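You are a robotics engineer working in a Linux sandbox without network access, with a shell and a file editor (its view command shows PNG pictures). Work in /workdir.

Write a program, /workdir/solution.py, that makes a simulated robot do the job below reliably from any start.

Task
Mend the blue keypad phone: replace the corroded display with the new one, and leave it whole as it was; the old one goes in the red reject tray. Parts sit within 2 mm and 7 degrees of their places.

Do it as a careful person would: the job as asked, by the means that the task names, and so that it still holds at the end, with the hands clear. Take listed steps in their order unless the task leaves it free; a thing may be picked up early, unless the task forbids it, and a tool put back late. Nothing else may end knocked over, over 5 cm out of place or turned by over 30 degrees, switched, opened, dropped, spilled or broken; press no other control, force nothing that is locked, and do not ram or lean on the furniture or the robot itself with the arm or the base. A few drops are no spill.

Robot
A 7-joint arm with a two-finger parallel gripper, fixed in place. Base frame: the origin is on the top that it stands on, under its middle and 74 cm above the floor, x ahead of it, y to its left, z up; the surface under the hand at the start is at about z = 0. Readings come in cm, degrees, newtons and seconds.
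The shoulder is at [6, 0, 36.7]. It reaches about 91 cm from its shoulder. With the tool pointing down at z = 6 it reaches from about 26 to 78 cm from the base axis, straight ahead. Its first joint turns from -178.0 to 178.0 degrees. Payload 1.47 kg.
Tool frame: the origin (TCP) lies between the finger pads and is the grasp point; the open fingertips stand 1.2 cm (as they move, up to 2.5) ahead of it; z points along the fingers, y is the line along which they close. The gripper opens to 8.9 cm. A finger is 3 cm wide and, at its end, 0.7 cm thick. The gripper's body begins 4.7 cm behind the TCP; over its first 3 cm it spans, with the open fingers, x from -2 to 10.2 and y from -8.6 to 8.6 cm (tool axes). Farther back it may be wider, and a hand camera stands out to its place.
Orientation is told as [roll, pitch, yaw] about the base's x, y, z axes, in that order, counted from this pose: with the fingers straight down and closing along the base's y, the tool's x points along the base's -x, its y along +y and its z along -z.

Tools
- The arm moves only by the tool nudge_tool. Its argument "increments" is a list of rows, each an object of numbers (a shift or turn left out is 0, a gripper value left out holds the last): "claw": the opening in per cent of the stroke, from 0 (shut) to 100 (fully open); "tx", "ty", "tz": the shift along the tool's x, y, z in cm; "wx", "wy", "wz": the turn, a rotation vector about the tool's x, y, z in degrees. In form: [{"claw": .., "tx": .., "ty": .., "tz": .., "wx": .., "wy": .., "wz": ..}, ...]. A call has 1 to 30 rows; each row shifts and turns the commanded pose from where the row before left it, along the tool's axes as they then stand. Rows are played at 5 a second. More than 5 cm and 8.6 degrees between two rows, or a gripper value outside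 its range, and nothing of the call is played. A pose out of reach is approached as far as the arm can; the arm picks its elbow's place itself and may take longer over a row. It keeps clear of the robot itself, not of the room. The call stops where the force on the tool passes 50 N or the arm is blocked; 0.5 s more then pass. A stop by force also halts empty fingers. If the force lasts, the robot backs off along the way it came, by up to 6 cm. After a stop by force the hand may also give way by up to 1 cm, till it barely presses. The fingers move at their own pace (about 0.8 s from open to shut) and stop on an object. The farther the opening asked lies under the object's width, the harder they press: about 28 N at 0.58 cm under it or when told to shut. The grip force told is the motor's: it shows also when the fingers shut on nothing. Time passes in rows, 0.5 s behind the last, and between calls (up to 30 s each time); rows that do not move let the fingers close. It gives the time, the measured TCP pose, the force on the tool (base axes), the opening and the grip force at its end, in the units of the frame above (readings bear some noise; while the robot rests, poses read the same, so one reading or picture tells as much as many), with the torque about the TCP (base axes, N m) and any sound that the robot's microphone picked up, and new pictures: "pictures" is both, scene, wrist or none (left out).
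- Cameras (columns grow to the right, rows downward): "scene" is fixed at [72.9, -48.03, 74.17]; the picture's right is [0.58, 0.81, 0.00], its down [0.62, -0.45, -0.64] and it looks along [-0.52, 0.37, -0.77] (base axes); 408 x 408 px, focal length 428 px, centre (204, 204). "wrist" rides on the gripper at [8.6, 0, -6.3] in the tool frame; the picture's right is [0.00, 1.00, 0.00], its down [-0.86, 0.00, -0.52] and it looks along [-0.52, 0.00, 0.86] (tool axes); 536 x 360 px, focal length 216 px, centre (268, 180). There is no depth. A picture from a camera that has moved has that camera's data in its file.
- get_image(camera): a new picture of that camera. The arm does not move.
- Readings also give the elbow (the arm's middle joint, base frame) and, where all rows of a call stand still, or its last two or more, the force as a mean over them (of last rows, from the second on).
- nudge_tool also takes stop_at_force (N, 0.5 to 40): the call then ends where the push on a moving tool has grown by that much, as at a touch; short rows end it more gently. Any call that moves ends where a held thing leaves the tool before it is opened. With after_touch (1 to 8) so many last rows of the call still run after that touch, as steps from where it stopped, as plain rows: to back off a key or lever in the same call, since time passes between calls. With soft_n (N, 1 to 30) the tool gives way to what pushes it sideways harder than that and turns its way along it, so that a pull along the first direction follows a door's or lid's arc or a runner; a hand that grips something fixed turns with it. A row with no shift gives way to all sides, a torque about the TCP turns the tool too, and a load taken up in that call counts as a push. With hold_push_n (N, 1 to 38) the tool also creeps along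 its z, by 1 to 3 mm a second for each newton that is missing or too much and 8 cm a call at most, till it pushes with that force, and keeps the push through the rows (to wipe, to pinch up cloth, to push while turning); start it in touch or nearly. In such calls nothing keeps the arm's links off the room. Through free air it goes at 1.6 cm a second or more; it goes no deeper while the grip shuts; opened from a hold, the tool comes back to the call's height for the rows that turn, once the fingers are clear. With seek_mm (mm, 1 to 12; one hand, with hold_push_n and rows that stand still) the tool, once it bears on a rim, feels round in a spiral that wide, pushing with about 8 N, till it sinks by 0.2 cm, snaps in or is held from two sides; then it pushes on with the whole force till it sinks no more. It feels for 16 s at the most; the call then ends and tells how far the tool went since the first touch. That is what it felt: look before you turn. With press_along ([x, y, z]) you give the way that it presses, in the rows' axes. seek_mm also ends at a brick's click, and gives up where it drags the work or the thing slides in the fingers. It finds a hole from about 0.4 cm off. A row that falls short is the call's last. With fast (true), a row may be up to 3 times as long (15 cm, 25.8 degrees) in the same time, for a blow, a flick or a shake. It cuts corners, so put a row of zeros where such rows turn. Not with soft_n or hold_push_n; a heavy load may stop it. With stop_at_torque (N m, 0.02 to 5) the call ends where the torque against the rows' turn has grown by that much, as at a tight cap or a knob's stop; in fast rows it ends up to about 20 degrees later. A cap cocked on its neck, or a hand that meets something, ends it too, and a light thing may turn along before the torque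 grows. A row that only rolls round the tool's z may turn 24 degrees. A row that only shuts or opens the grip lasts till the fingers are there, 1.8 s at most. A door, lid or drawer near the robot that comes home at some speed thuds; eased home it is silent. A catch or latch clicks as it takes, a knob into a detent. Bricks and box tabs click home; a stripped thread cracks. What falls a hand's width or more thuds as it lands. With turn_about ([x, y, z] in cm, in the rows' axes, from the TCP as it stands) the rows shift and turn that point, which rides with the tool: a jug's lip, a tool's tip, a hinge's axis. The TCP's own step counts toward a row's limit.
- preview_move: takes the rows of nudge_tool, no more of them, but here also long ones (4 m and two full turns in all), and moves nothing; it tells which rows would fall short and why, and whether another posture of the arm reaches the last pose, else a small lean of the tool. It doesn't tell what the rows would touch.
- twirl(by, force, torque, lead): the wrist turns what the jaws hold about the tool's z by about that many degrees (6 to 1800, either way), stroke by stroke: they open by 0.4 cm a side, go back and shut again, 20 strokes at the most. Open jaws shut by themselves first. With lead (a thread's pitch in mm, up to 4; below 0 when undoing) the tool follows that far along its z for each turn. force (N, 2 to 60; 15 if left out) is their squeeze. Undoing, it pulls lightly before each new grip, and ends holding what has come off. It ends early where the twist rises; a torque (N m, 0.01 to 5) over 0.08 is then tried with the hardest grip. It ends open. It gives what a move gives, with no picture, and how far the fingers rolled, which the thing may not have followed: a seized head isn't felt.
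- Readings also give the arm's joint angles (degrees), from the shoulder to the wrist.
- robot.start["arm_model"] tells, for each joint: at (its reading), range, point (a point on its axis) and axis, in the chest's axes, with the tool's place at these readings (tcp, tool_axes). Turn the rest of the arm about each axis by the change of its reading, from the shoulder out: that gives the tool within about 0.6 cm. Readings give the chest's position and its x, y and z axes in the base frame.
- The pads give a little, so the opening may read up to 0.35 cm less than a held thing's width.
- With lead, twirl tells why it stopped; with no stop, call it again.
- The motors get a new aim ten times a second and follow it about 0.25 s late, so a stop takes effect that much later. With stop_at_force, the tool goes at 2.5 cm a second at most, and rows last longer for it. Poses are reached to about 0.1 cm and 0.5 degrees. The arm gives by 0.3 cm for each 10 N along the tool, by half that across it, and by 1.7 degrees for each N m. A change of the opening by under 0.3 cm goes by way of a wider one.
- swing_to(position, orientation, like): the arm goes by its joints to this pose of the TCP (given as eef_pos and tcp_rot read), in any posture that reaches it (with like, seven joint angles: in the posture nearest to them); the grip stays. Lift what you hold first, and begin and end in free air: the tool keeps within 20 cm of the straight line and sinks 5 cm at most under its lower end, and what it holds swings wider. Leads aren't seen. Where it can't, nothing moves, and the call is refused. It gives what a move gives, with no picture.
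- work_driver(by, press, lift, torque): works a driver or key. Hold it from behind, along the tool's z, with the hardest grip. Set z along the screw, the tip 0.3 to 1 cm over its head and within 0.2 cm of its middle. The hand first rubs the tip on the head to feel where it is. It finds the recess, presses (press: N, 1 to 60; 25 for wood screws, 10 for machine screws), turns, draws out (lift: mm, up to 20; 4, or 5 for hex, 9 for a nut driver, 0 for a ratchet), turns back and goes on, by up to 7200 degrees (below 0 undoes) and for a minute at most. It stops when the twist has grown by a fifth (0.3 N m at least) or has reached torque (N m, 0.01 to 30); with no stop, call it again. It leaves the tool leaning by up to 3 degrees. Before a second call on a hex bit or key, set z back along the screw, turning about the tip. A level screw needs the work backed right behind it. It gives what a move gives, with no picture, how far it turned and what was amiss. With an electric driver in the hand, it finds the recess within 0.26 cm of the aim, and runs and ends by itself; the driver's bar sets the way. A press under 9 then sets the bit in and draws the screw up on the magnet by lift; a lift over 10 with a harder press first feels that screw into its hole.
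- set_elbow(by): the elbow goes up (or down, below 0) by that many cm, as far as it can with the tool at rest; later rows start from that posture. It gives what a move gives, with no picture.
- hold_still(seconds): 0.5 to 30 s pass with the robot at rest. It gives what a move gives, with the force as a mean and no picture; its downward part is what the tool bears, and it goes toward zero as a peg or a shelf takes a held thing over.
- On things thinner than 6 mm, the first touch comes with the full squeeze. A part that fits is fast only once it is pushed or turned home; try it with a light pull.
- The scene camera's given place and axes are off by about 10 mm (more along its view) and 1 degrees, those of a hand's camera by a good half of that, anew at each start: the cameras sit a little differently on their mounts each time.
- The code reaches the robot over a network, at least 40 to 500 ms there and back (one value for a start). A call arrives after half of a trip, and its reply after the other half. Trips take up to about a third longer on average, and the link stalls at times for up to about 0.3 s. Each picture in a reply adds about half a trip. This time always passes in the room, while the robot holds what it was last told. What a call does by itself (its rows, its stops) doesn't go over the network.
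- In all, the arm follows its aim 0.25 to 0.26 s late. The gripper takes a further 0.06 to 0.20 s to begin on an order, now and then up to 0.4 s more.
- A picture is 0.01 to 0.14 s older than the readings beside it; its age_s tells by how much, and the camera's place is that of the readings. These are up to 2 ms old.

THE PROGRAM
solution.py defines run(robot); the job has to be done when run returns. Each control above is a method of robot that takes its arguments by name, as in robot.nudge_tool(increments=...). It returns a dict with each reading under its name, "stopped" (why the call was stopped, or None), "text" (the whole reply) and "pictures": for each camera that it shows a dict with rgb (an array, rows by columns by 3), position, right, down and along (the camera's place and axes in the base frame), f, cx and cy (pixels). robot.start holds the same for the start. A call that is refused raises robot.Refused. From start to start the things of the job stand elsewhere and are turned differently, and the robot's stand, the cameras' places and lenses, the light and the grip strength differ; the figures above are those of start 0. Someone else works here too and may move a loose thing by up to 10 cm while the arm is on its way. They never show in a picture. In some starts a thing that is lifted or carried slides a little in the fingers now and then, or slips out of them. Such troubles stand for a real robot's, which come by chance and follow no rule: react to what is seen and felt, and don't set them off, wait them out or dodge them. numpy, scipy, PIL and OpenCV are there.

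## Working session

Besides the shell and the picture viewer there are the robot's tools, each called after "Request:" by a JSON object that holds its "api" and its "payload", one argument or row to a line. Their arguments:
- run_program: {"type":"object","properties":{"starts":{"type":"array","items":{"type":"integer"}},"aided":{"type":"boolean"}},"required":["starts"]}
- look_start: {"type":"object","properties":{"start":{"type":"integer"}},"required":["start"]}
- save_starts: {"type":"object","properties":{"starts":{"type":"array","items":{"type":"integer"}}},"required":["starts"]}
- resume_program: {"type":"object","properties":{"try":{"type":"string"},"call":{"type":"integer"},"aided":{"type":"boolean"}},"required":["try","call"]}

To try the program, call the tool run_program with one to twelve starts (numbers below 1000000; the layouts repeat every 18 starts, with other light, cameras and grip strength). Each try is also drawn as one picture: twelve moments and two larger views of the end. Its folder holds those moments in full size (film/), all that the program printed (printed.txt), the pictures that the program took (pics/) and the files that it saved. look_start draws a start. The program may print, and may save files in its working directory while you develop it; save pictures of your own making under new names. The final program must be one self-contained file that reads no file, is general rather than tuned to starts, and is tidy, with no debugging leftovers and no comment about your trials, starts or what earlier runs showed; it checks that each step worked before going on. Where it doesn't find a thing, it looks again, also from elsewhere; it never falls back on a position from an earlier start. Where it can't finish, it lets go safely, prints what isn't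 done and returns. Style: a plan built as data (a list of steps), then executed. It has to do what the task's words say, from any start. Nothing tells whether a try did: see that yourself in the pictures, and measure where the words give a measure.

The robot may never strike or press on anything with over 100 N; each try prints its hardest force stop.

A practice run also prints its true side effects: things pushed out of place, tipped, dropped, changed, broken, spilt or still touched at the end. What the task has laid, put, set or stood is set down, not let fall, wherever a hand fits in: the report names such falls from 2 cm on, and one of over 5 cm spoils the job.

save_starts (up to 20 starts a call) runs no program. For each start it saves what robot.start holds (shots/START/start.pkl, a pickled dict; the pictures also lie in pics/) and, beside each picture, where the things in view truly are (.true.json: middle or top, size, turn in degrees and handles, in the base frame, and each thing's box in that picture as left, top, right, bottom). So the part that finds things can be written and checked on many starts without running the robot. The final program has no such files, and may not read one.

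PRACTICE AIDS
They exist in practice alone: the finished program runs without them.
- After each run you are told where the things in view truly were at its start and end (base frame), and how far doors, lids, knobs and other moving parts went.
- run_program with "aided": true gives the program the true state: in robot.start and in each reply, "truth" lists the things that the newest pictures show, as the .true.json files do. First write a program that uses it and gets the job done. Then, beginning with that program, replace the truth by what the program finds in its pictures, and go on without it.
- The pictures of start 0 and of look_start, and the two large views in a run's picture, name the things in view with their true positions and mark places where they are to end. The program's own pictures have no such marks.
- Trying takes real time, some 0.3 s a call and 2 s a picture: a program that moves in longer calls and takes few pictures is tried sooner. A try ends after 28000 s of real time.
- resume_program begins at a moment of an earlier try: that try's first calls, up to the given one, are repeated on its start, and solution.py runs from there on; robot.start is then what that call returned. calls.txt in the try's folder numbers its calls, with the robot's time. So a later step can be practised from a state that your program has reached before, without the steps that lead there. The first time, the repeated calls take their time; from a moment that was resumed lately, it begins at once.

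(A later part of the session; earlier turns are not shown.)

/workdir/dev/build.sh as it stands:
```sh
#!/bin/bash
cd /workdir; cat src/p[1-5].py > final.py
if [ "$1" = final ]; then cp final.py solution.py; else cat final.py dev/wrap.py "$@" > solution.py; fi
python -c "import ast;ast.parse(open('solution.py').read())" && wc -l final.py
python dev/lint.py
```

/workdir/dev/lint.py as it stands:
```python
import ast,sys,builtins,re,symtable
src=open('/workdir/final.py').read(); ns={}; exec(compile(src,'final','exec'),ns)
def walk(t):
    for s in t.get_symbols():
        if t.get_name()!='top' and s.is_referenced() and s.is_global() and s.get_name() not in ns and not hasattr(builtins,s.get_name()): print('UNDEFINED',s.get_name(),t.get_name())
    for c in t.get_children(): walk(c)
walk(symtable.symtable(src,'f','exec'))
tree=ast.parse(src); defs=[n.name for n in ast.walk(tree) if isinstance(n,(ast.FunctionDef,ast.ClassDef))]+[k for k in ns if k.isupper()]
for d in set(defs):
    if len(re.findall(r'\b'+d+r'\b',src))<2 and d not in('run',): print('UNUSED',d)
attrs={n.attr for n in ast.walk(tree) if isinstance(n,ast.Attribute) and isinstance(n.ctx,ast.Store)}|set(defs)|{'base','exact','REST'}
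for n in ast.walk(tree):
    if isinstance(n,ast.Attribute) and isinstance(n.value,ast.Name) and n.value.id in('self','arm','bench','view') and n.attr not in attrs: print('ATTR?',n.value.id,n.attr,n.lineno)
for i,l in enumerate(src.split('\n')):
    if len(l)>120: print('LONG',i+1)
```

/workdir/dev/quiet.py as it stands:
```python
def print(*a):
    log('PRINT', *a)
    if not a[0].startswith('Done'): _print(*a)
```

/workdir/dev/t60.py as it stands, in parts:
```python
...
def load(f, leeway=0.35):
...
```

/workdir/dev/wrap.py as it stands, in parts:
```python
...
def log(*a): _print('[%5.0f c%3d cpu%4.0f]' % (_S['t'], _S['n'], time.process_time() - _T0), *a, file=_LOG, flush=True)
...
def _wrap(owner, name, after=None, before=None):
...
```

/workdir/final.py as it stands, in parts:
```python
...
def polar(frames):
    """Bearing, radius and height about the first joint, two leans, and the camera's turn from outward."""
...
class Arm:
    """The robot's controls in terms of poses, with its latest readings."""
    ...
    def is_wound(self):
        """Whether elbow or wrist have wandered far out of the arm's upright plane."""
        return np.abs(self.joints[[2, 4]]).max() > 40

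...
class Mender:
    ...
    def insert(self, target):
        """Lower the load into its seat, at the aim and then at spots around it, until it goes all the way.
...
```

View /tmp/m.png

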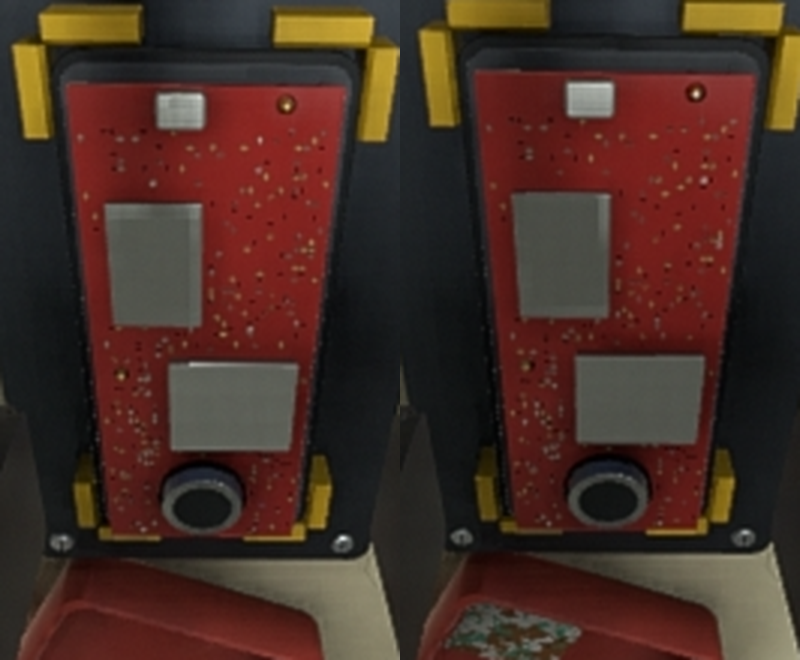

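Request:
{"api": "run_program", "payload": {
  "starts": [412,413,414,415,416,417,418,419,420,421,422,423]
}}

```text
start 412: the program ran to its end; ended at 595 s after 423 calls; force stops 2, the hardest at 55 N; side effects: none; picture: runs/087_start412/film.png
truly, at the start (base frame, cm): new display middle [56.5, 7.8, 1.6], turned -32.0 degrees; phone fascia middle [35.0, 10.0, 2.2], turned 0.0 degrees; grey inner housing middle [35.0, 10.0, 2.7], turned 0.0 degrees; blue battery cover middle [35.0, 10.0, 3.7], turned 0.0 degrees; tray top [16.5, 14.2, 0.4], turned 15.0 degrees; leaflet middle [35.0, 32.4, 13.3], turned 0.0 degrees; small parts board middle [56.5, 7.8, 0.7], turned -32.0 degrees; red reject tray middle [16.5, 14.2, 1.0], turned 15.0 degrees
truly, at the end (base frame, cm): phone fascia middle [35.0, 10.0, 2.2], turned 0.0 degrees; grey inner housing middle [35.0, 10.0, 2.7], turned 0.0 degrees; blue battery cover middle [35.0, 10.0, 3.7], turned 0.0 degrees; corroded display middle [16.3, 14.6, 0.7], turned 16.0 degrees; tray top [16.5, 14.3, 0.4], turned 15.0 degrees; leaflet middle [35.0, 32.4, 13.3], turned 0.0 degrees; red reject tray middle [16.5, 14.3, 1.0], turned 15.0 degrees; small parts board middle [56.5, 7.8, 0.7], turned -32.0 degrees
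Done: find the phone.
Done: measure the phone and the room around it.
Done: find the new display.
Done: find the reject tray.
Done: take off the battery cover.
Done: take out the inner housing.
Trying again: the part slipped out of the fingers.
Trying again: the fingers did not close on the circuit board.
Trying again: the hand did not get where it was sent.
Done: lift out the circuit board.
Done: put the corroded display in the reject tray.
Done: seat the new display.
Done: put the circuit board back on its pins.
Done: see that the speaker lies in its ring.
Trying again: the part slipped out of the fingers.
Done: snap the inner housing back.
Done: see that the battery lies in its bay.
Done: snap the battery cover back.
Done: move the hand clear.

start 413: the program ran to its end; ended at 440 s after 404 calls; force stops 0; side effects: none; picture: runs/087_start413/film.png
truly, at the start (base frame, cm): new display middle [16.7, -5.6, 1.6], turned -141.0 degrees; phone fascia middle [30.0, -5.0, 2.2], turned 180.0 degrees; grey inner housing middle [30.0, -5.0, 2.7], turned 180.0 degrees; blue battery cover middle [30.0, -5.0, 3.7], turned 180.0 degrees; tray top [52.8, 1.4, 0.4], turned -145.0 degrees; leaflet middle [29.9, -27.0, 13.3], turned 179.0 degrees; red reject tray middle [52.8, 1.4, 1.0], turned -145.0 degrees
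truly, at the end (base frame, cm): phone fascia middle [30.0, -5.0, 2.2], turned 180.0 degrees; grey inner housing middle [30.0, -5.0, 2.7], turned -180.0 degrees; blue battery cover middle [30.0, -5.0, 3.7], turned -180.0 degrees; corroded display middle [52.8, 1.2, 0.7], turned -175.0 degrees; tray top [52.8, 1.4, 0.4], turned -145.0 degrees; leaflet middle [29.9, -27.0, 13.3], turned 179.0 degrees; small parts board middle [16.6, -5.6, 0.7], turned -141.0 degrees; red reject tray middle [52.8, 1.4, 1.0], turned -145.0 degrees
Done: find the phone.
Done: measure the phone and the room around it.
Done: find the new display.
Done: find the reject tray.
Done: take off the battery cover.
Done: take out the inner housing.
Done: lift out the circuit board.
Done: put the corroded display in the reject tray.
Trying again: the new display is not where it was.
Trying again: the part slipped out of the fingers.
Done: seat the new display.
Done: put the circuit board back on its pins.
Done: see that the speaker lies in its ring.
Done: snap the inner housing back.
Done: see that the battery lies in its bay.
Done: snap the battery cover back.
Done: move the hand clear.

start 414: the program ran to its end; ended at 389 s after 309 calls; force stops 0; side effects: none; picture: runs/087_start414/film.png
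truly, at the start (base frame, cm): new display middle [54.2, -9.5, 1.6], turned 17.0 degrees; phone fascia middle [35.0, -10.0, 2.2], turned 0.0 degrees; grey inner housing middle [35.0, -10.0, 2.7], turned 0.0 degrees; blue battery cover middle [35.0, -10.0, 3.7], turned 0.0 degrees; tray top [16.5, -15.5, 0.4], turned -7.0 degrees; red reject tray middle [16.5, -15.5, 1.0], turned -7.0 degrees; small parts board middle [54.2, -9.5, 0.7], turned 17.0 degrees; leaflet middle [36.0, 11.2, 13.3], turned 0.0 degrees
truly, at the end (base frame, cm): grey inner housing middle [35.0, -10.0, 2.7], turned 0.0 degrees; blue battery cover middle [35.0, -10.0, 3.7], turned 0.0 degrees; corroded display middle [16.4, -15.5, 0.7], turned -7.0 degrees; tray top [16.5, -15.5, 0.4], turned -7.0 degrees; leaflet middle [36.0, 11.2, 13.3], turned 0.0 degrees; small parts board middle [54.2, -9.5, 0.7], turned 17.0 degrees; red reject tray middle [16.5, -15.5, 1.0], turned -7.0 degrees
Done: find the phone.
Done: measure the phone and the room around it.
Done: find the new display.
Done: find the reject tray.
Done: take off the battery cover.
Done: take out the inner housing.
Done: lift out the circuit board.
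Done: put the corroded display in the reject tray.
Done: seat the new display.
Done: put the circuit board back on its pins.
Done: see that the speaker lies in its ring.
Done: snap the inner housing back.
Done: see that the battery lies in its bay.
Trying again: the battery cover is not where it was.
Done: snap the battery cover back.
Done: move the hand clear.

start 415: the program ran to its end; ended at 442 s after 353 calls; force stops 0; side effects: none; picture: runs/087_start415/film.png
truly, at the start (base frame, cm): new display middle [6.0, -16.9, 1.6], turned 163.0 degrees; grey inner housing middle [17.7, -24.7, 2.7], turned 135.0 degrees; blue battery cover middle [17.7, -24.7, 3.7], turned 135.0 degrees; tray top [33.6, -44.7, 0.4], turned 114.0 degrees; red reject tray middle [33.6, -44.7, 1.0], turned 114.0 degrees
truly, at the end (base frame, cm): grey inner housing middle [17.7, -24.7, 2.7], turned 135.0 degrees; blue battery cover middle [17.7, -24.7, 3.7], turned 135.0 degrees; corroded display middle [33.6, -44.8, 0.7], turned 145.0 degrees; tray top [33.6, -44.8, 0.4], turned 114.0 degrees; small parts board middle [6.0, -16.9, 0.7], turned 163.0 degrees; leaflet middle [1.9, -40.6, 13.3], turned 135.0 degrees; red reject tray middle [33.6, -44.8, 1.0], turned 114.0 degrees
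Done: find the phone.
Done: measure the phone and the room around it.
Done: find the new display.
Done: find the reject tray.
Done: take off the battery cover.
Done: take out the inner housing.
Trying again: the part slipped out of the fingers.
Done: lift out the circuit board.
Done: put the corroded display in the reject tray.
Done: seat the new display.
Done: put the circuit board back on its pins.
Done: see that the speaker lies in its ring.
Done: snap the inner housing back.
Done: see that the battery lies in its bay.
Done: snap the battery cover back.
Done: move the hand clear.

start 416: the program ran to its end; ended at 532 s after 373 calls; force stops 0; side effects: none; picture: runs/087_start416/film.png
truly, at the start (base frame, cm): new display middle [-7.5, -15.8, 1.6], turned 146.0 degrees; phone fascia middle [10.6, -24.7, 2.2], turned 135.0 degrees; grey inner housing middle [10.6, -24.7, 2.7], turned 135.0 degrees; blue battery cover middle [10.6, -24.7, 3.7], turned 135.0 degrees; tray top [23.9, -41.2, 0.4], turned 167.0 degrees; leaflet middle [-3.8, -41.8, 13.3], turned 135.0 degrees; red reject tray middle [23.9, -41.2, 1.0], turned 167.0 degrees; small parts board middle [-7.5, -15.8, 0.7], turned 146.0 degrees
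truly, at the end (base frame, cm): phone fascia middle [10.6, -24.7, 2.2], turned 135.0 degrees; grey inner housing middle [10.6, -24.7, 2.7], turned 135.0 degrees; blue battery cover middle [10.6, -24.7, 3.7], turned 135.0 degrees; corroded display middle [23.9, -41.3, 0.7], turned 136.0 degrees; tray top [23.9, -41.2, 0.4], turned 167.0 degrees; leaflet middle [-3.8, -41.8, 13.3], turned 135.0 degrees; red reject tray middle [23.9, -41.2, 1.0], turned 167.0 degrees; small parts board middle [-7.5, -15.8, 0.7], turned 146.0 degrees
Done: find the phone.
Done: measure the phone and the room around it.
Done: find the new display.
Done: find the reject tray.
Done: take off the battery cover.
Done: take out the inner housing.
Done: lift out the circuit board.
Done: put the corroded display in the reject tray.
Done: seat the new display.
Done: put the circuit board back on its pins.
Done: see that the speaker lies in its ring.
Trying again: the part slipped out of the fingers.
Done: snap the inner housing back.
Done: see that the battery lies in its bay.
Done: snap the battery cover back.
Done: move the hand clear.

start 417: the program ran to its end; ended at 391 s after 322 calls; force stops 0; side effects: none; picture: runs/087_start417/film.png
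truly, at the start (base frame, cm): new display middle [-4.5, -16.7, 1.6], turned 120.0 degrees; blue battery cover middle [10.6, -24.7, 3.7], turned 135.0 degrees; tray top [25.2, -35.2, 0.4], turned 106.0 degrees; red reject tray middle [25.2, -35.2, 1.0], turned 106.0 degrees; leaflet middle [-4.4, -40.3, 13.3], turned 135.0 degrees
truly, at the end (base frame, cm): phone fascia middle [10.6, -24.7, 2.2], turned 135.0 degrees; grey inner housing middle [10.6, -24.7, 2.7], turned 135.0 degrees; blue battery cover middle [10.6, -24.7, 3.7], turned 135.0 degrees; corroded display middle [25.1, -35.1, 0.7], turned 137.0 degrees; tray top [25.2, -35.2, 0.4], turned 106.0 degrees; leaflet middle [-4.4, -40.3, 13.3], turned 135.0 degrees; red reject tray middle [25.2, -35.2, 1.0], turned 106.0 degrees; small parts board middle [-4.5, -16.7, 0.7], turned 120.0 degrees
Done: find the phone.
Done: measure the phone and the room around it.
Done: find the new display.
Done: find the reject tray.
Done: take off the battery cover.
Done: take out the inner housing.
Done: lift out the circuit board.
Done: put the corroded display in the reject tray.
Done: seat the new display.
Done: put the circuit board back on its pins.
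Done: see that the speaker lies in its ring.
Done: snap the inner housing back.
Done: see that the battery lies in its bay.
Done: snap the battery cover back.
Done: move the hand clear.

start 418: the program ran to its end; ended at 543 s after 452 calls; force stops 0; side effects: none; picture: runs/087_start418/film.png
truly, at the start (base frame, cm): grey inner housing middle [25.0, -10.0, 2.7], turned 180.0 degrees; blue battery cover middle [25.0, -10.0, 3.7], turned 180.0 degrees; tray top [49.4, -13.5, 0.4], turned 162.0 degrees; red reject tray middle [49.4, -13.5, 1.0], turned 162.0 degrees; leaflet middle [25.7, -32.0, 13.3], turned 178.0 degrees
truly, at the end (base frame, cm): phone fascia middle [25.0, -10.0, 2.2], turned 180.0 degrees; grey inner housing middle [25.0, -10.0, 2.7], turned 180.0 degrees; blue battery cover middle [25.0, -10.0, 3.7], turned -180.0 degrees; corroded display middle [49.3, -13.5, 0.7], turned -167.0 degrees; tray top [49.4, -13.5, 0.4], turned 163.0 degrees; leaflet middle [25.7, -32.0, 13.3], turned 178.0 degrees; red reject tray middle [49.4, -13.5, 1.0], turned 163.0 degrees; small parts board middle [6.9, -16.1, 0.7], turned 178.0 degrees
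Done: find the phone.
Done: measure the phone and the room around it.
Done: find the new display.
Done: find the reject tray.
Trying again: the part slipped out of the fingers.
Done: take off the battery cover.
Done: take out the inner housing.
Done: lift out the circuit board.
Done: put the corroded display in the reject tray.
Trying again: the part slipped out of the fingers.
Done: seat the new display.
Done: put the circuit board back on its pins.
Done: see that the speaker lies in its ring.
Done: snap the inner housing back.
Done: see that the battery lies in its bay.
Done: snap the battery cover back.
Done: move the hand clear.

start 419: the program ran to its end; ended at 374 s after 340 calls; force stops 0; side effects: none; picture: runs/087_start419/film.png
truly, at the start (base frame, cm): new display middle [-5.2, -16.7, 1.6], turned 108.0 degrees; phone fascia middle [10.6, -24.7, 2.2], turned 135.0 degrees; grey inner housing middle [10.6, -24.7, 2.7], turned 135.0 degrees; blue battery cover middle [10.6, -24.7, 3.7], turned 135.0 degrees; tray top [26.2, -40.6, 0.4], turned 173.0 degrees; red reject tray middle [26.2, -40.6, 1.0], turned 173.0 degrees; leaflet middle [-3.4, -41.3, 13.3], turned 136.0 degrees
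truly, at the end (base frame, cm): phone fascia middle [10.6, -24.7, 2.2], turned 135.0 degrees; grey inner housing middle [10.6, -24.7, 2.7], turned 135.0 degrees; blue battery cover middle [10.6, -24.7, 3.7], turned 135.0 degrees; corroded display middle [26.1, -40.5, 0.7], turned 143.0 degrees; tray top [26.2, -40.6, 0.4], turned 173.0 degrees; leaflet middle [-3.4, -41.3, 13.3], turned 136.0 degrees; small parts board middle [-5.2, -16.7, 0.7], turned 108.0 degrees; red reject tray middle [26.2, -40.6, 1.0], turned 173.0 degrees
Done: find the phone.
Done: measure the phone and the room around it.
Done: find the new display.
Done: find the reject tray.
Done: take off the battery cover.
Done: take out the inner housing.
Done: lift out the circuit board.
Done: put the corroded display in the reject tray.
Done: seat the new display.
Done: put the circuit board back on its pins.
Done: see that the speaker lies in its ring.
Done: snap the inner housing back.
Done: see that the battery lies in its bay.
Done: snap the battery cover back.
Done: move the hand clear.

start 420: the program ran to its end; ended at 404 s after 313 calls; force stops 0; side effects: none; picture: runs/087_start420/film.png
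truly, at the start (base frame, cm): new display middle [20.7, -2.5, 1.6], turned -123.0 degrees; phone fascia middle [24.7, 10.6, 2.2], turned -135.0 degrees; grey inner housing middle [24.7, 10.6, 2.7], turned -135.0 degrees; blue battery cover middle [24.7, 10.6, 3.7], turned -135.0 degrees; tray top [37.9, 19.9, 0.4], turned -143.0 degrees; red reject tray middle [37.9, 19.9, 1.0], turned -143.0 degrees
truly, at the end (base frame, cm): phone fascia middle [24.7, 10.6, 2.2], turned -135.0 degrees; grey inner housing middle [24.7, 10.6, 2.7], turned -135.0 degrees; blue battery cover middle [24.7, 10.6, 3.7], turned -136.0 degrees; corroded display middle [38.1, 19.9, 0.7], turned -143.0 degrees; tray top [37.9, 19.9, 0.4], turned -143.0 degrees; red reject tray middle [37.9, 19.9, 1.0], turned -143.0 degrees; leaflet middle [40.6, -5.2, 13.3], turned -135.0 degrees; small parts board middle [20.7, -2.5, 0.7], turned -123.0 degrees
Done: find the phone.
Done: measure the phone and the room around it.
Done: find the new display.
Done: find the reject tray.
Done: take off the battery cover.
Done: take out the inner housing.
Done: lift out the circuit board.
Done: put the corroded display in the reject tray.
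Done: seat the new display.
Done: put the circuit board back on its pins.
Done: see that the speaker lies in its ring.
Done: snap the inner housing back.
Done: see that the battery lies in its bay.
Done: snap the battery cover back.
Done: move the hand clear.

start 421: the program ran to its end; ended at 535 s after 446 calls; force stops 0; side effects: none; picture: runs/087_start421/film.png
truly, at the start (base frame, cm): new display middle [-2.7, -19.6, 1.6], turned 163.0 degrees; phone fascia middle [10.6, -24.7, 2.2], turned 135.0 degrees; grey inner housing middle [10.6, -24.7, 2.7], turned 135.0 degrees; blue battery cover middle [10.6, -24.7, 3.7], turned 135.0 degrees; tray top [27.5, -44.9, 0.4], turned 123.0 degrees; leaflet middle [0.2, -44.7, 13.3], turned 135.0 degrees; red reject tray middle [27.5, -44.9, 1.0], turned 123.0 degrees; small parts board middle [-2.7, -19.6, 0.7], turned 163.0 degrees
truly, at the end (base frame, cm): phone fascia middle [10.6, -24.7, 2.2], turned 135.0 degrees; grey inner housing middle [10.6, -24.7, 2.7], turned 135.0 degrees; blue battery cover middle [10.6, -24.7, 3.7], turned 135.0 degrees; corroded display middle [27.5, -45.0, 0.7], turned 123.0 degrees; tray top [27.5, -44.9, 0.4], turned 123.0 degrees; leaflet middle [0.2, -44.7, 13.3], turned 135.0 degrees; small parts board middle [-2.7, -19.6, 0.7], turned 163.0 degrees; red reject tray middle [27.5, -44.9, 1.0], turned 123.0 degrees
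Done: find the phone.
Done: measure the phone and the room around it.
Done: find the new display.
Done: find the reject tray.
Done: take off the battery cover.
Done: take out the inner housing.
Done: lift out the circuit board.
Done: put the corroded display in the reject tray.
Trying again: the fingers did not get down beside the new display.
Done: seat the new display.
Done: put the circuit board back on its pins.
Done: see that the speaker lies in its ring.
Done: snap the inner housing back.
Done: see that the battery lies in its bay.
Done: snap the battery cover back.
Done: move the hand clear.

start 422: the program ran to its end; ended at 502 s after 329 calls; force stops 0; side effects: none; picture: runs/087_start422/film.png
truly, at the start (base frame, cm): new display middle [6.2, -16.9, 1.6], turned 99.0 degrees; phone fascia middle [17.7, -24.7, 2.2], turned 135.0 degrees; grey inner housing middle [17.7, -24.7, 2.7], turned 135.0 degrees; blue battery cover middle [17.7, -24.7, 3.7], turned 135.0 degrees; tray top [28.2, -39.6, 0.4], turned 120.0 degrees; leaflet middle [3.2, -41.7, 13.3], turned 134.0 degrees; red reject tray middle [28.2, -39.6, 1.0], turned 120.0 degrees; small parts board middle [6.2, -16.9, 0.7], turned 99.0 degrees
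truly, at the end (base frame, cm): grey inner housing middle [17.7, -24.7, 2.7], turned 135.0 degrees; blue battery cover middle [17.7, -24.7, 3.7], turned 135.0 degrees; corroded display middle [28.4, -39.7, 0.7], turned 121.0 degrees; tray top [28.2, -39.6, 0.4], turned 120.0 degrees; small parts board middle [6.2, -16.9, 0.7], turned 99.0 degrees; leaflet middle [3.2, -41.7, 13.3], turned 134.0 degrees; red reject tray middle [28.2, -39.6, 1.0], turned 120.0 degrees
Done: find the phone.
Done: measure the phone and the room around it.
Done: find the new display.
Done: find the reject tray.
Done: take off the battery cover.
Done: take out the inner housing.
Done: lift out the circuit board.
Done: put the corroded display in the reject tray.
Done: seat the new display.
Done: put the circuit board back on its pins.
Done: see that the speaker lies in its ring.
Done: snap the inner housing back.
Done: see that the battery lies in its bay.
Done: snap the battery cover back.
Done: move the hand clear.

start 423: the program ran to its end; ended at 18 s after 16 calls; force stops 0; side effects: none; picture: runs/087_start423/film.png
truly, at the start (base frame, cm): new display middle [24.3, -4.7, 1.6], turned -125.0 degrees; grey inner housing middle [24.7, 17.7, 2.7], turned -135.0 degrees; blue battery cover middle [24.7, 17.7, 3.7], turned -135.0 degrees; tray top [34.0, 34.5, 0.4], turned -135.0 degrees; leaflet middle [48.7, 11.7, 13.3], turned -134.0 degrees; small parts board middle [24.3, -4.7, 0.7], turned -125.0 degrees
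truly, at the end (base frame, cm): new display middle [24.3, -4.7, 1.6], turned -125.0 degrees; grey inner housing middle [24.7, 17.7, 2.7], turned -135.0 degrees; blue battery cover middle [24.7, 17.7, 3.7], turned -135.0 degrees; tray top [34.0, 34.5, 0.4], turned -135.0 degrees; leaflet middle [48.7, 11.7, 13.3], turned -134.0 degrees; red reject tray middle [34.0, 34.5, 1.0], turned -135.0 degrees; small parts board middle [24.3, -4.7, 0.7], turned -125.0 degrees
Trying again: row 1 steps farther than a row can; nothing moved.
Stopped: the hand did not get where it was sent.
Not done: find the phone; measure the phone and the room around it; find the new display; find the reject tray; take off the battery cover; take out the inner housing; lift out the circuit board; put the corroded display in the reject tray; seat the new display; put the circuit board back on its pins; see that the speaker lies in its ring; snap the inner housing back; see that the battery lies in its bay; snap the battery cover back; move the hand clear.
```

```bash
cd /workdir && cut -c1-420 runs/087_start423/calls.txt; cat dev/wrap.py; cat dev/quiet.py; cat dev/show.sh dev/part.sh
```

```text
1 2.2 s nudge_tool
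2 3.7 s swing_to
3 4.9 s nudge_tool
4 6.0 s nudge_tool
5 7.5 s nudge_tool
6 8.7 s nudge_tool
7 9.8 s nudge_tool
8 10.9 s nudge_tool
9 12.0 s nudge_tool
10 13.2 s nudge_tool
11 14.5 s nudge_tool
12 15.4 s nudge_tool
13 16.3 s nudge_tool
14 17.3 s nudge_tool
15 18.3 s nudge_tool


# ======== DEV HARNESS
import pickle, time, traceback, functools
np.set_printoptions(precision=2, suppress=True, linewidth=200)
_LOG = open('log.txt', 'w'); _T0 = time.process_time(); _S = dict(t=0, n=0, W={}, m=None, depth=0)
_print = print
def log(*a): _print('[%5.0f c%3d cpu%4.0f]' % (_S['t'], _S['n'], time.process_time() - _T0), *a, file=_LOG, flush=True)
def print(*a): log('PRINT', *a); _print(*a)
NAMES = {id(BATTERY): 'purple keypad-phone battery', id(EMPTY_HOUSING): 'grey inner housing', id(SPEAKER): 'round speaker', id(COVER): 'blue battery cover', id(HOUSING): 'grey inner housing', id(BOARD): 'red circuit board', id(OLD_DISPLAY): 'corroded display',
         id(NEW_DISPLAY): 'new display', id(TRAY): 'red reject tray', id(LEAFLET): 'leaflet', id(PHONE): 'phone fascia'}
def PF(F):
    m = _S['m']; P = m.bench.phone.frame if m and m.bench.phone.frame is not None else np.eye(4)
    G = inverse(P) @ F; return '(%.2f %.2f %.2f yaw %.1f tilt %.1f)' % (*G[:3, 3], heading(G), tilt(G))
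def TR(shape):
    t = _S['W'].get(NAMES.get(id(shape)))
    return '' if not t else 'TRUE ' + PF(pose(*t['centre'][:2], t['foot_top_z'][0], yaw=t['yaw']))[:-9] + 'tilt %s)' % t['tilt']
class Spy:
    def __init__(s, r): s.r = r; s.start = r.start; s.Refused = r.Refused
    def __getattr__(s, name):
        def call(**k):
            if name == 'nudge_tool' and 'inject' in globals(): 
                o = inject(s, k)
                if o: return o
            j0, e0 = (_S['m'].arm.joints, _S['m'].arm.elbow_height) if _S['m'] else (0, 0)
            try: o = getattr(s.r, name)(**k)
            except s.r.Refused as e: log('      REFUSED', name, e); raise
            _S['n'] += name != 'preview_move'; _S['t'] = o.get('t', _S['t'])
            for t in o.get('truth') or []: _S['W'][t['name']] = t
            extra = [x for x in o['text'].split('\n') if x.startswith(('heard', 'the '))]
            if name == 'preview_move':
                if 'would fall short' in o: log('      preview', len(k['increments']), o['would fall short'][:110])
            elif name == 'nudge_tool':
                if extra or (o['stopped'] and 'changed by' not in o['stopped']): log('      EVENT', o['stopped'], extra)
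            elif name == 'set_elbow': log('      ELBOW', j0.round(), e0, '->', np.array(o['joint angles']).round(), o['elbow'], extra or '', offset(_S['m'].arm.pose, pose(*o['eef_pos']))[:3])
            elif name == 'swing_to': log('      swing', np.array(k['like']).round(), np.array(o['joint angles']).round(), extra or '')
            elif name == 'get_image':
                m = _S['m']; log('      picture', k['camera'], extra or '')
                pickle.dump(dict(pic=o['pictures'][k['camera']], truth=o.get('truth'), pose=m.arm.pose, width=m.arm.width, error=m.arm.wrist.error, table=m.arm.wrist.table,
                                 things={t.name: t.frame for t in m.bench.things}, load=m.load and (m.load.part.name, m.load.held)), open('%03d.pkl' % _S['n'], 'wb'))
            return o
        return call
def _wrap(owner, name, after=None, before=None):
    f = getattr(owner, name) if owner else globals()[name]
    @functools.wraps(f)
    def g(*a, **k):
        if before: before(*a, **k)
        _S['depth'] += name in ('search', 'calibrate', 'search_near')
        try: r = f(*a, **k)
        finally: _S['depth'] -= name in ('search', 'calibrate', 'search_near')
        if after: after(r, *a, **k)
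        return r
    setattr(owner, name, g) if owner else globals().__setitem__(name, g)
_wrap(None, 'track', lambda r, sh, st, v, sp: _S['depth'] or log('    track', NAMES.get(id(sh)), 'EMPTY' * (sh is EMPTY_HOUSING), len(v), 'q %.2f' % r[1], PF(r[0]), 'from', PF(st), TR(sh)))
_wrap(None, 'search', lambda r, sh, *a: log('    search', NAMES.get(id(sh)), 'EMPTY' * (sh is EMPTY_HOUSING), ' '.join('%.2f %s' % (q, PF(F)) for F, q in r), TR(sh)))
_wrap(None, 'calibrate', lambda r, v, p: log('    calibrate', len(v), offset(np.eye(4), v[0].camera.error), 'phone', r[:3, 3], heading(r), 'q', [round(quality(PHONE, r, [x]), 2) for x in v],
      'dir', [round(quality(COVER, r @ pose(z=3.3, yaw=y), v[1:]), 3) for y in (0, 180)], v[0].camera.table))
_wrap(Mender, 'choose', lambda r, m, part, t: log('  choose', part.name, type(t).__name__, r and (tuple(r[0].grip), r[0].opening, 'psi %.0f' % polar(part.frame @ r[0].frame)[5], type(r[2]).__name__)))
_wrap(Mender, 'carry', lambda r, m, t: log('  carried to', PF(r), 'at', PF(m.arm.pose @ m.load.held)))
_wrap(Mender, 'look_at', lambda r, m, p, h, a=None: log('  look_at', PF(pose(*p)), h, r and (PF(m.arm.pose), 'psi %.0f' % polar(m.arm.pose)[5])))
_wrap(Mender, 'close_up', lambda r, m, p, e: log('  close_up', offset(e, r), 'vs seen', p.seat.seen is not None and offset(p.seat.seen, r), 'in tool', offset(m.arm.pose @ DOWN, r), 'w', m.arm.width))
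_wrap(Mender, 'press_home', lambda r, m, p, w: log('  pressed', r))
_wrap(Mender, 'note', lambda r, m, t, f, v: log('    noted', t.name, 'EMPTY' * (t.shape is EMPTY_HOUSING), PF(t.frame), TR(t.shape)))
_wrap(Mender, 'drive', lambda r, m, w: log('      joints', m.arm.joints.round()))
_wrap(InPhone, 'miss', lambda r, t, f: log('    miss', np.array(r), offset(t.part.seat.seen, f)))
_wrap(Arm, 'line_up', lambda r, a, g, h: log('    lined', offset(g, a.pose @ h)))
_wrap(Arm, 'sink', lambda r, a, d, f=2.5: d > .31 and log('    sink', r, 'F', f, 'z %.2f' % a.pose[2, 3]))
_wrap(Arm, 'feel', lambda r, a, g, d, b, f=2.5: log('    feel', r, 'F', f, 'miss', (inverse(_S['m'].bench.phone.frame)[:3, :3] @ (a.pose[:3, 3] - g[:3, 3])), _S['m'].load and PF(a.pose @ _S['m'].load.held)))
_wrap(Mender, '__init__', None, lambda m, r: _S.__setitem__('m0', m))
_init = Mender.__init__
def _i(m, r): _init(m, r); _S['m'] = m
Mender.__init__ = _i
_run = run
def run(robot):
    try: _run(Spy(robot))
    except Exception: log(traceback.format_exc()); _print(traceback.format_exc()[-300:])
    log('END')
_wrap(Arm, 'reach_in', lambda r, a, g: log('    reach_in', r, offset(g, a.pose)))
_wrap(Arm, 'set_opening', lambda r, a, w, p=0: abs(a.width - w) > .2 and log('    opening', w, a.width))
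_wrap(Mender, 'shove', lambda r, m, p: log('  shove ended at', PF(m.arm.pose)), lambda m, p: log('  shove', PF(p.frame), [(PF(f), np.linalg.norm(s[-1][:3, 3])) for f, s in m.bench.slides(p)[:3]]))
_wrap(Mender, 'work_free', lambda r, m: log('  worked free', polar(m.arm.pose), m.arm.joints.round()))
_wrap(Mender, 'sees_in_seat', lambda r, m, p: log('  in seat', p.name, r, TR(p.shape)))
_wrap(None, 'search_near', lambda r, sh, *a: log('    search near', ' '.join('%.2f %s' % (q, PF(F)) for F, q in r), TR(sh)))

def print(*a):
    log('PRINT', *a)
    if not a[0].startswith('Done'): _print(*a)
#!/bin/bash
# brief log of one run
grep -v "picture\|  track\|  search\|joints\|look_at\|Done:\|preview" /workdir/runs/$1/log.txt | sed 's/np.float64//g; s/ cpu *[0-9]*\]/]/; s/  */ /g; s/stopped in row [0-9]*: the force on the tool changed.*as the tool got//; s/; the commanded pose is now the measured one//' | cut -c1-${2:-200}
#!/bin/bash
# part of a log, between two patterns
sed -n "/$2/,/$3/p" /workdir/runs/$1/log.txt | grep -v "picture\|track\|search" | sed 's/ cpu *[0-9]*\]/]/; s/  */ /g' | awk '/preview/{n++; next} {if(n) print "   (" n " failed previews)"; n=0; print}' | cut -c1-${4:-200}
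```

View /workdir/runs/087_start423/film.png

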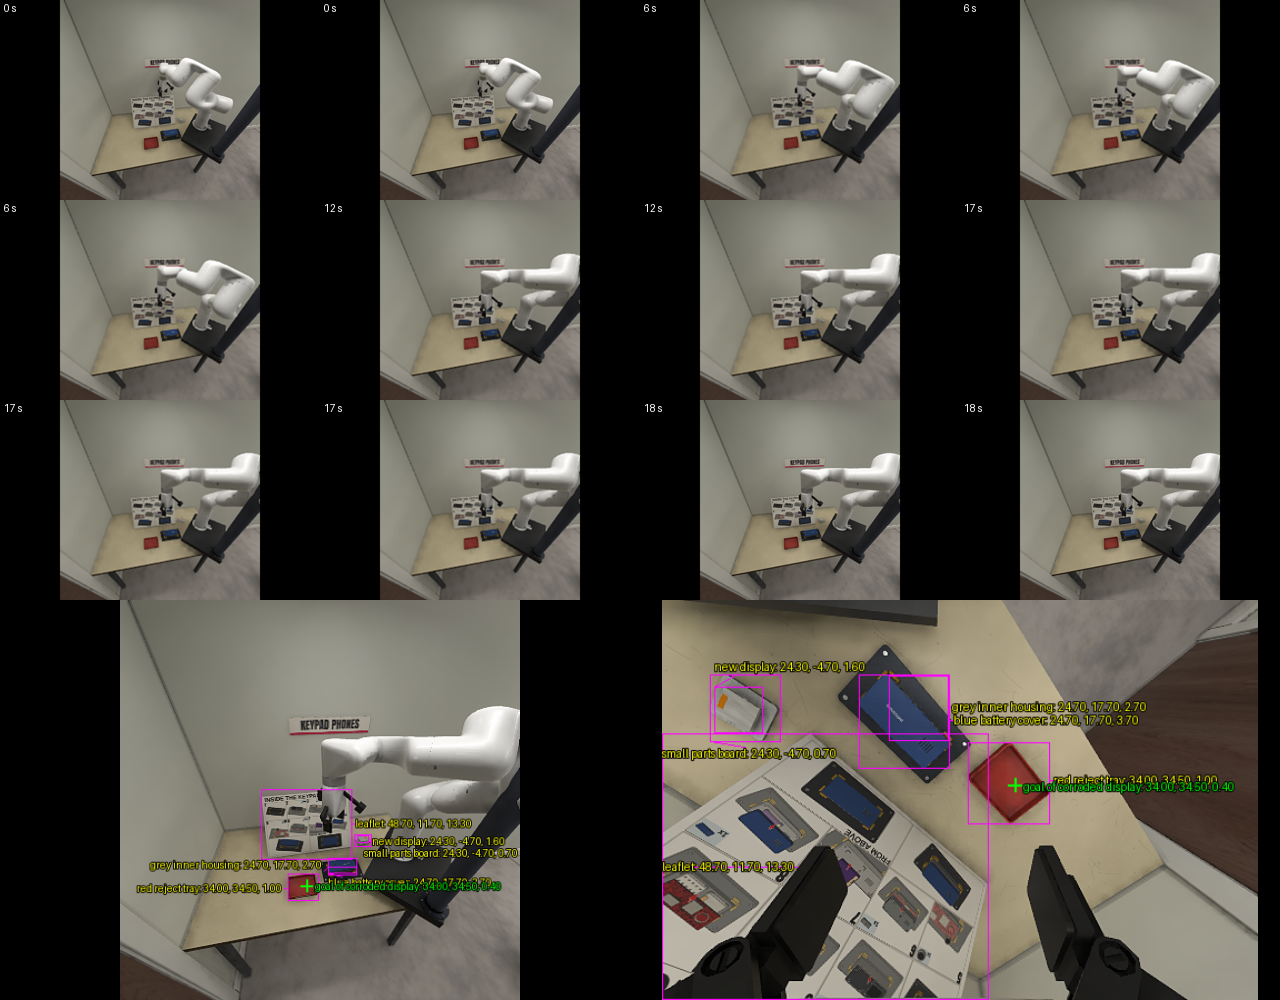

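```bash
cd /workdir && cat > dev/verbose.py <<'E'
_wrap(Arm, 'read', lambda r, a, reply: _S['n'] < 25 and log('      read', polar(a.pose), a.joints.round(), reply['elbow'], reply.get('stopped')))
_wrap(Mender, 'rise_over', None, lambda m, p: log('  rise_over', p))
E
dev/build.sh dev/quiet.py dev/verbose.py; python - <<'E'
import pickle,glob
for f in sorted(glob.glob('/workdir/shots/*/start.pkl'))[:1]:
    s=pickle.load(open(f,'rb')); print(s['arm_model'])
E
ls shots | tr '\n' ' '
```

```text
1898 final.py
{'at': [-46.61, -22.47, 5.02, 152.19, 2.5, 50.22, 136.41], 'range': [[-175.0, 175.0], [-116.0, 118.0], [-175.0, 175.0], [-3.0, 181.0], [-175.0, 175.0], [-95.0, 178.0], [-175.0, 175.0]], 'point': [[6.0, 0.0, 0.0], [6.0, 0.0, 0.0], [-1.69, 8.14, 27.08], [1.96, 4.94, 29.08], [24.86, -16.37, 13.12], [24.86, -16.37, 13.12], [30.36, -21.61, 3.42]], 'axis': [[0.0, 0.0, 1.0], [0.7267, 0.687, 0.0], [-0.2625, 0.2777, 0.9241], [0.6683, 0.7431, -0.0335], [0.5569, -0.5297, -0.6398], [0.6892, 0.7246, 0.0], [0.0, 0.0, -1.0]], 'slides': [False, False, False, False, False, False, False], 'tcp': [30.37, -21.61, -11.56], 'tool_axes': [[-1.0, -0.0005, 0.0], [-0.0005, 1.0, 0.0], [0.0, 0.0, -1.0]]}
0 1 10 100 101 102 103 104 105 106 107 108 109 11 110 111 112 113 114 115 116 118 119 12 120 121 122 123 124 125 126 127 128 129 13 130 131 132 133 134 135 136 137 14 15 16 17 2 3 4 46 5 6 7 8 9 
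```

Request:
{"api": "run_program", "payload": {
  "starts": [423,412],
  "aided": true
}}

```text
start 423: the program ran to its end; ended at 18 s after 16 calls; force stops 0; side effects: none; picture: runs/088_start423/film.png
truly, at the start (base frame, cm): new display middle [24.3, -4.7, 1.6], turned -125.0 degrees; grey inner housing middle [24.7, 17.7, 2.7], turned -135.0 degrees; blue battery cover middle [24.7, 17.7, 3.7], turned -135.0 degrees; tray top [34.0, 34.5, 0.4], turned -135.0 degrees; leaflet middle [48.7, 11.7, 13.3], turned -134.0 degrees; small parts board middle [24.3, -4.7, 0.7], turned -125.0 degrees
truly, at the end (base frame, cm): new display middle [24.3, -4.7, 1.6], turned -125.0 degrees; grey inner housing middle [24.7, 17.7, 2.7], turned -135.0 degrees; blue battery cover middle [24.7, 17.7, 3.7], turned -135.0 degrees; tray top [34.0, 34.5, 0.4], turned -135.0 degrees; leaflet middle [48.7, 11.7, 13.3], turned -134.0 degrees; red reject tray middle [34.0, 34.5, 1.0], turned -135.0 degrees; small parts board middle [24.3, -4.7, 0.7], turned -125.0 degrees
Trying again: row 1 steps farther than a row can; nothing moved.
Stopped: the hand did not get where it was sent.
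Not done: find the phone; measure the phone and the room around it; find the new display; find the reject tray; take off the battery cover; take out the inner housing; lift out the circuit board; put the corroded display in the reject tray; seat the new display; put the circuit board back on its pins; see that the speaker lies in its ring; snap the inner housing back; see that the battery lies in its bay; snap the battery cover back; move the hand clear.

start 412: the program ran to its end; ended at 420 s after 300 calls; force stops 0; side effects: none; picture: runs/088_start412/film.png
truly, at the start (base frame, cm): new display middle [56.5, 7.8, 1.6], turned -32.0 degrees; phone fascia middle [35.0, 10.0, 2.2], turned 0.0 degrees; grey inner housing middle [35.0, 10.0, 2.7], turned 0.0 degrees; blue battery cover middle [35.0, 10.0, 3.7], turned 0.0 degrees; tray top [16.5, 14.2, 0.4], turned 15.0 degrees; leaflet middle [35.0, 32.4, 13.3], turned 0.0 degrees; small parts board middle [56.5, 7.8, 0.7], turned -32.0 degrees; red reject tray middle [16.5, 14.2, 1.0], turned 15.0 degrees
truly, at the end (base frame, cm): phone fascia middle [35.0, 10.0, 2.2], turned 0.0 degrees; grey inner housing middle [35.0, 10.0, 2.7], turned 0.0 degrees; blue battery cover middle [35.0, 10.0, 3.7], turned 0.0 degrees; corroded display middle [16.3, 14.7, 0.7], turned 15.0 degrees; tray top [16.5, 14.4, 0.4], turned 15.0 degrees; leaflet middle [35.0, 32.4, 13.3], turned 0.0 degrees; red reject tray middle [16.5, 14.4, 1.0], turned 15.0 degrees; small parts board middle [56.5, 7.8, 0.7], turned -32.0 degrees
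```

```bash
cd /workdir && cut -c1-260 runs/088_start423/log.txt; python - <<'E'
import pickle,glob,sys
sys.path.insert(0,'/workdir')
from final import *
np.set_printoptions(precision=0,suppress=True,linewidth=200)
class R: pass
for n in sorted(int(f.split('/')[-2]) for f in glob.glob('/workdir/shots/*/start.pkl')):
    r=R(); r.start=pickle.load(open(f'/workdir/shots/{n}/start.pkl','rb')); a=Arm(r)
    if n<18 or a.is_wound(): print(n,n%18,polar(a.pose),a.joints, a.elbow_height)
E
```

```text
[    0 c  0 cpu   0]       read [  -0.6    40.24   28.67    0.1     0.1  -179.3 ] [  89.   59. -108.  130.   55.   83.  136.] [11.53, 24.12, 53.27] None
[    0 c  0 cpu   1]     search phone fascia  0.57 (26.68 -0.19 0.01 yaw -134.5 tilt 0.6) 0.47 (26.28 9.37 -0.05 yaw -52.9 tilt 0.7) 
[    0 c  0 cpu   1]     search phone fascia  0.90 (26.11 19.55 0.04 yaw -134.6 tilt 0.2) 0.90 (26.13 19.53 0.00 yaw 45.5 tilt 0.3) 
[    0 c  0 cpu   1]   rise_over [26.11 19.55  0.04]
[    2 c  1 cpu   1]       read [  -0.61   40.17   31.93   -0.      0.   -179.29] [  89.   58. -112.  127.   52.   86.  137.] [11.35, 23.7, 54.22] None
[    2 c  1 cpu   1]       joints [  89.   58. -112.  127.   52.   86.  137.]
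[    4 c  2 cpu   1]       swing [ 44.   0.   0. 160.   0.  20.  -0.] [  86.   52. -109.  128.   54.   89.  142.] ['the wrist leant on something, up to 57 N']
[    4 c  2 cpu   1]       read [  0.31  39.19  29.67  10.16   2.61 171.72] [  86.   52. -109.  128.   54.   89.  142.] [12.47, 21.55, 56.25] the arm was blocked (hand on something outside); the commanded pose is now the measured one
[    5 c  3 cpu   1]       EVENT None ['the wrist leant on something, up to 13 N']
[    5 c  3 cpu   1]       read [ 11.41  37.14  29.58  10.12   2.45 171.95] [ 100.   56. -113.  132.   55.   91.  140.] [6.8, 23.77, 54.8] None
[    6 c  4 cpu   1]       read [ 23.85  34.8   29.67  10.18   2.83 171.84] [ 114.   60. -116.  135.   56.   95.  137.] [0.54, 24.1, 53.2] None
[    8 c  5 cpu   1]       read [ 37.36  32.27  29.62   9.96   2.63 171.68] [ 140.   51. -122.  141.   48.   86.  143.] [-7.32, 16.91, 57.18] None
[    9 c  6 cpu   1]       read [ 44.09  31.07  29.78  10.44   2.63 172.02] [ 148.   53. -125.  143.   48.   87.  142.] [-10.0, 14.93, 56.62] None
[   10 c  7 cpu   1]       read [ 44.36  30.94  29.85   9.28   2.42 158.66] [ 150.   53. -125.  143.   47.   87.  156.] [-10.61, 14.33, 56.71] None
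[   11 c  8 cpu   1]       read [ 44.19  31.    30.03   8.58   2.12 146.31] [ 150.   54. -126.  144.   46.   86.  169.] [-10.9, 14.46, 56.89] None
[   12 c  9 cpu   1]       read [ 44.31  30.97  30.02   8.54   2.01 140.12] [ 151.   53. -126.  144.   46.   86.  175.] [-11.0, 13.77, 56.55] None
[   12 c  9 cpu   1]       REFUSED nudge_tool row 1 steps farther than a row can; nothing moved
[   13 c 10 cpu   1]       read [ 44.31  30.97  30.02   8.54   2.01 140.12] [ 151.   53. -126.  144.   46.   86.  175.] [-11.0, 13.77, 56.55] None
[   13 c 10 cpu   1] PRINT Trying again: row 1 steps farther than a row can; nothing moved.
[   13 c 10 cpu   2]     search phone fascia  0.49 (27.72 -0.22 -0.01 yaw 70.1 tilt 0.4) 0.41 (26.13 -1.75 0.02 yaw -129.3 tilt 0.3) 
[   13 c 10 cpu   2]     search phone fascia  0.90 (26.13 19.49 -0.04 yaw 45.4 tilt 0.3) 0.90 (26.11 19.53 0.03 yaw -135.1 tilt 0.3) 
[   13 c 10 cpu   2]   rise_over [26.13 19.49 -0.04]
[   15 c 11 cpu   2]       read [ 44.15  30.98  30.91   8.53   2.04 140.27] [ 151.   54. -127.  143.   46.   87.  175.] [-11.0, 13.77, 56.55] None
[   16 c 12 cpu   2]       read [ 44.24  30.97  30.89   8.54   2.02 140.18] [ 151.   54. -127.  143.   46.   87.  175.] [-11.0, 13.77, 56.55] None
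[   16 c 13 cpu   2]       read [ 44.24  30.97  30.9    8.54   2.02 140.18] [ 151.   54. -127.  143.   46.   87.  175.] [-11.0, 13.77, 56.55] None
[   17 c 14 cpu   2]       read [ 44.24  30.97  30.9    8.54   2.02 140.18] [ 151.   54. -127.  143.   46.   87.  175.] [-11.0, 13.77, 56.55] None
[   18 c 15 cpu   2]       read [ 44.24  30.97  30.89   8.54   2.02 140.18] [ 151.   54. -127.  143.   46.   87.  175.] [-11.0, 13.77, 56.55] None
[   18 c 15 cpu   2] PRINT Stopped: the hand did not get where it was sent.
[   18 c 15 cpu   2] PRINT Not done: find the phone; measure the phone and the room around it; find the new display; find the reject tray; take off the battery cover; take out the inner housing; lift out the circuit board; put the corroded display in the rejec
[   18 c 15 cpu   2] END
0 0 [ -42.   33.   25.   -0.    0. -138.] [-47. -22.   5. 152.   2.  50. 136.] 66.01
1 1 [ -16.   41.   31.   -0.    0. -163.] [-105.  -53.   70.  128.   50.   82.  124.] 55.6
2 2 [-99.  41.  35.   0.   0. -81.] [-105.  -13.    5.  127.    1.   66.   80.] 66.36
3 3 [-111.   41.   29.    0.    0.  -69.] [-116.   -9.    4.  133.    1.   56.   68.] 66.28
4 4 [ 30.  34.  31.  -0.  -0. 150.] [  57.  -27.  -24.  144.  -12.   62. -140.] 64.69
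5 5 [-85.  52.  30.  -0.   0. -95.] [-80.  11.  -5. 107.   1.  61.  94.] 64.35
6 6 [ 54.  37.  29.  -0.   0. 126.] [  46.  -17.    7.  142.    2.   56. -128.] 66.22
7 7 [-87.  40.  33.  -0.   0. -93.] [-92. -13.   5. 130.   1.  64.  92.] 66.31
8 8 [ -78.   36.   33.   -0.    0. -102.] [-84. -21.   5. 137.   2.  64. 100.] 66.2
9 9 [ 75.  47.  26.  -0.  -0. 105.] [  70.    4.    6.  124.   -0.   52. -104.] 65.39
10 10 [ 27.  33.  34.  -0.  -0. 153.] [  58.  -32.  -26.  141.  -15.   70. -140.] 63.82
11 11 [-100.   38.   34.    0.    0.  -80.] [-106.  -18.    6.  133.    2.   65.   78.] 66.12
12 12 [ -39.   43.   30.   -0.    0. -141.] [-45.  -6.   6. 128.   1.  58. 140.] 66.52
13 13 [-105.   40.   34.    0.    0.  -75.] [-109.  -13.    3.  128.    1.   65.   74.] 66.44
14 14 [ -80.   46.   26.    0.    0. -100.] [-78.   4.  -2. 125.   0.  51. 100.] 65.49
15 15 [ -73.   35.   30.    0.    0. -107.] [-78. -21.   5. 143.   2.  58. 106.] 65.78
16 16 [ 19.  39.  32.  -0.  -0. 161.] [  94.  -38.  -64.  130.  -36.   72. -132.] 61.22
17 17 [ -50.   31.   31.   -0.    0. -130.] [-56. -30.   6. 148.   3.  62. 127.] 64.71
46 10 [  -4.   33.   35.    0.    0. -176.] [-74. -54.  52. 136.  39.  85. 138.] 56.75
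106 16 [ -19.   41.   30.    0.    0. -160.] [-107.  -51.   71.  128.   48.   79.  122.] 56.61
108 0 [ 11.  40.  30.   0.  -0. 169.] [  89.  -35.  -68.  131.  -35.   68. -140.] 61.69
109 1 [ -18.   41.   31.   -0.    0. -162.] [-106.  -52.   69.  127.   48.   81.  123.] 56.14
124 16 [  2.  41.  32.  -0.  -0. 178.] [ -90.   46.  109.  126.  -44.   78. -142.] 58.13
125 17 [  -3.   33.   35.    0.   -0. -177.] [  50.  -41.  -43.  138.  -27.   76. -158.] 61.39
126 0 [  4.  47.  25.  -0.  -0. 176.] [ -71.   42.   87.  120.  -47.   66. -142.] 58.33
```

```bash
cd /workdir && cat dev/mont.py; ls runs/087_start412/pics | grep png | tr '\n' ' '; ls dev; python dev/mont.py 087_start412 120 260
```

```text
"""python dev/mont.py run first last [stride] [scale]"""
from PIL import Image, ImageDraw
import glob, os, sys
run, a, b = sys.argv[1], int(sys.argv[2]), int(sys.argv[3]); st = int(sys.argv[4]) if len(sys.argv) > 4 else 1; sc = float(sys.argv[5]) if len(sys.argv) > 5 else 0.5
n = lambda f: int(os.path.basename(f).split('_')[0])
fs = [f for f in sorted(glob.glob(f'/workdir/runs/{run}/pics/*_wrist.png'), key=n) if a <= n(f) <= b][::st]
w, h = int(536 * sc), int(360 * sc); W = 1340 // w
im = Image.new('RGB', (w * min(W, len(fs)), h * -(-len(fs) // W)))
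for i, f in enumerate(fs):
    p = Image.open(f).resize((w, h)); ImageDraw.Draw(p).text((3, 3), str(n(f)), fill='yellow'); im.paste(p, (w * (i % W), h * (i // W)))
im.save('/tmp/m.png'); print([n(f) for f in fs])
000_scene.png 000_wrist.png 011_wrist.png 014_wrist.png 022_wrist.png 029_wrist.png 036_wrist.png 037_scene.png 044_wrist.png 050_wrist.png 051_scene.png 057_wrist.png 064_wrist.png 072_wrist.png 087_wrist.png 095_wrist.png 109_wrist.png 116_wrist.png 121_wrist.png 133_wrist.png 146_wrist.png 153_wrist.png 164_wrist.png 170_wrist.png 178_wrist.png 189_wrist.png 196_wrist.png 204_wrist.png 230_wrist.png 237_wrist.png 244_wrist.png 257_wrist.png 264_wrist.png 268_wrist.png 276_wrist.png 280_wrist.png 288_wrist.png 304_wrist.png 311_wrist.png 321_wrist.png 326_wrist.png 333_wrist.png 335_wrist.png 341_wrist.png 355_wrist.png 364_wrist.png 375_wrist.png 377_wrist.png 378_wrist.png 385_wrist.png 397_wrist.png 404_wrist.png 412_wrist.png 423_wrist.png 431_wrist.png 433_wrist.png 434_wrist.png 441_wrist.png 453_wrist.png 465_wrist.png 467_wrist.png askew.py
askew2.py
bat0.py
build.sh
calib0.py
col.py
col2.py
drag.py
drop.py
drop2.py
drop3.py
drop4.py
e0.npy
e1.py
e10.py
e11.py
e12.py
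e13.py
e14.py
e15.py
e16.npy
e16.py
e17.py
e18.py
e19.py
e2.py
e20.py
e21.py
e22.py
e3.py
e4.py
e5.py
e6.py
e7.py
e8.py
e9.py
ed.py
final_v11.py
final_v13.py
geo.py
geofit.py
inner.py
kin.py
lay.py
layers.py
lib.py
lib2.py
lint.py
mont.py
orth.py
part.sh
quiet.py
seat.sh
short.py
show.sh
spk.py
src_v1
src_v10
src_v11
src_v12
src_v13
src_v2
src_v3
src_v4
src_v5
src_v6
src_v7
src_v8
src_v9
t1.py
t10.py
t11.py
t12.py
t13.py
t14.py
t15.py
t16.py
t17.py
t18.py
t19.py
t2.py
t20.py
t21.py
t22.py
t23.py
t24.py
t25.py
t26.py
t27.py
t28.py
t29.pkl
t29.py
t3.py
t30.py
t31.py
t32.py
t33.py
t4.py
t40.py
t41.py
t42.py
t43.py
t44.py
t45.py
t46.py
t47.py
t48.py
t49.py
t5.py
t50.py
t51.py
t52.py
t53.py
t6.py
t60.py
t61.py
t62.py
t63.py
t7.py
t8.py
t9.py
under.py
v1.py
v41.py
v43.py
verbose.py
vt.py
wrap.py
x1.py
[121, 133, 146, 153, 164, 170, 178, 189, 196, 204, 230, 237, 244, 257]
```

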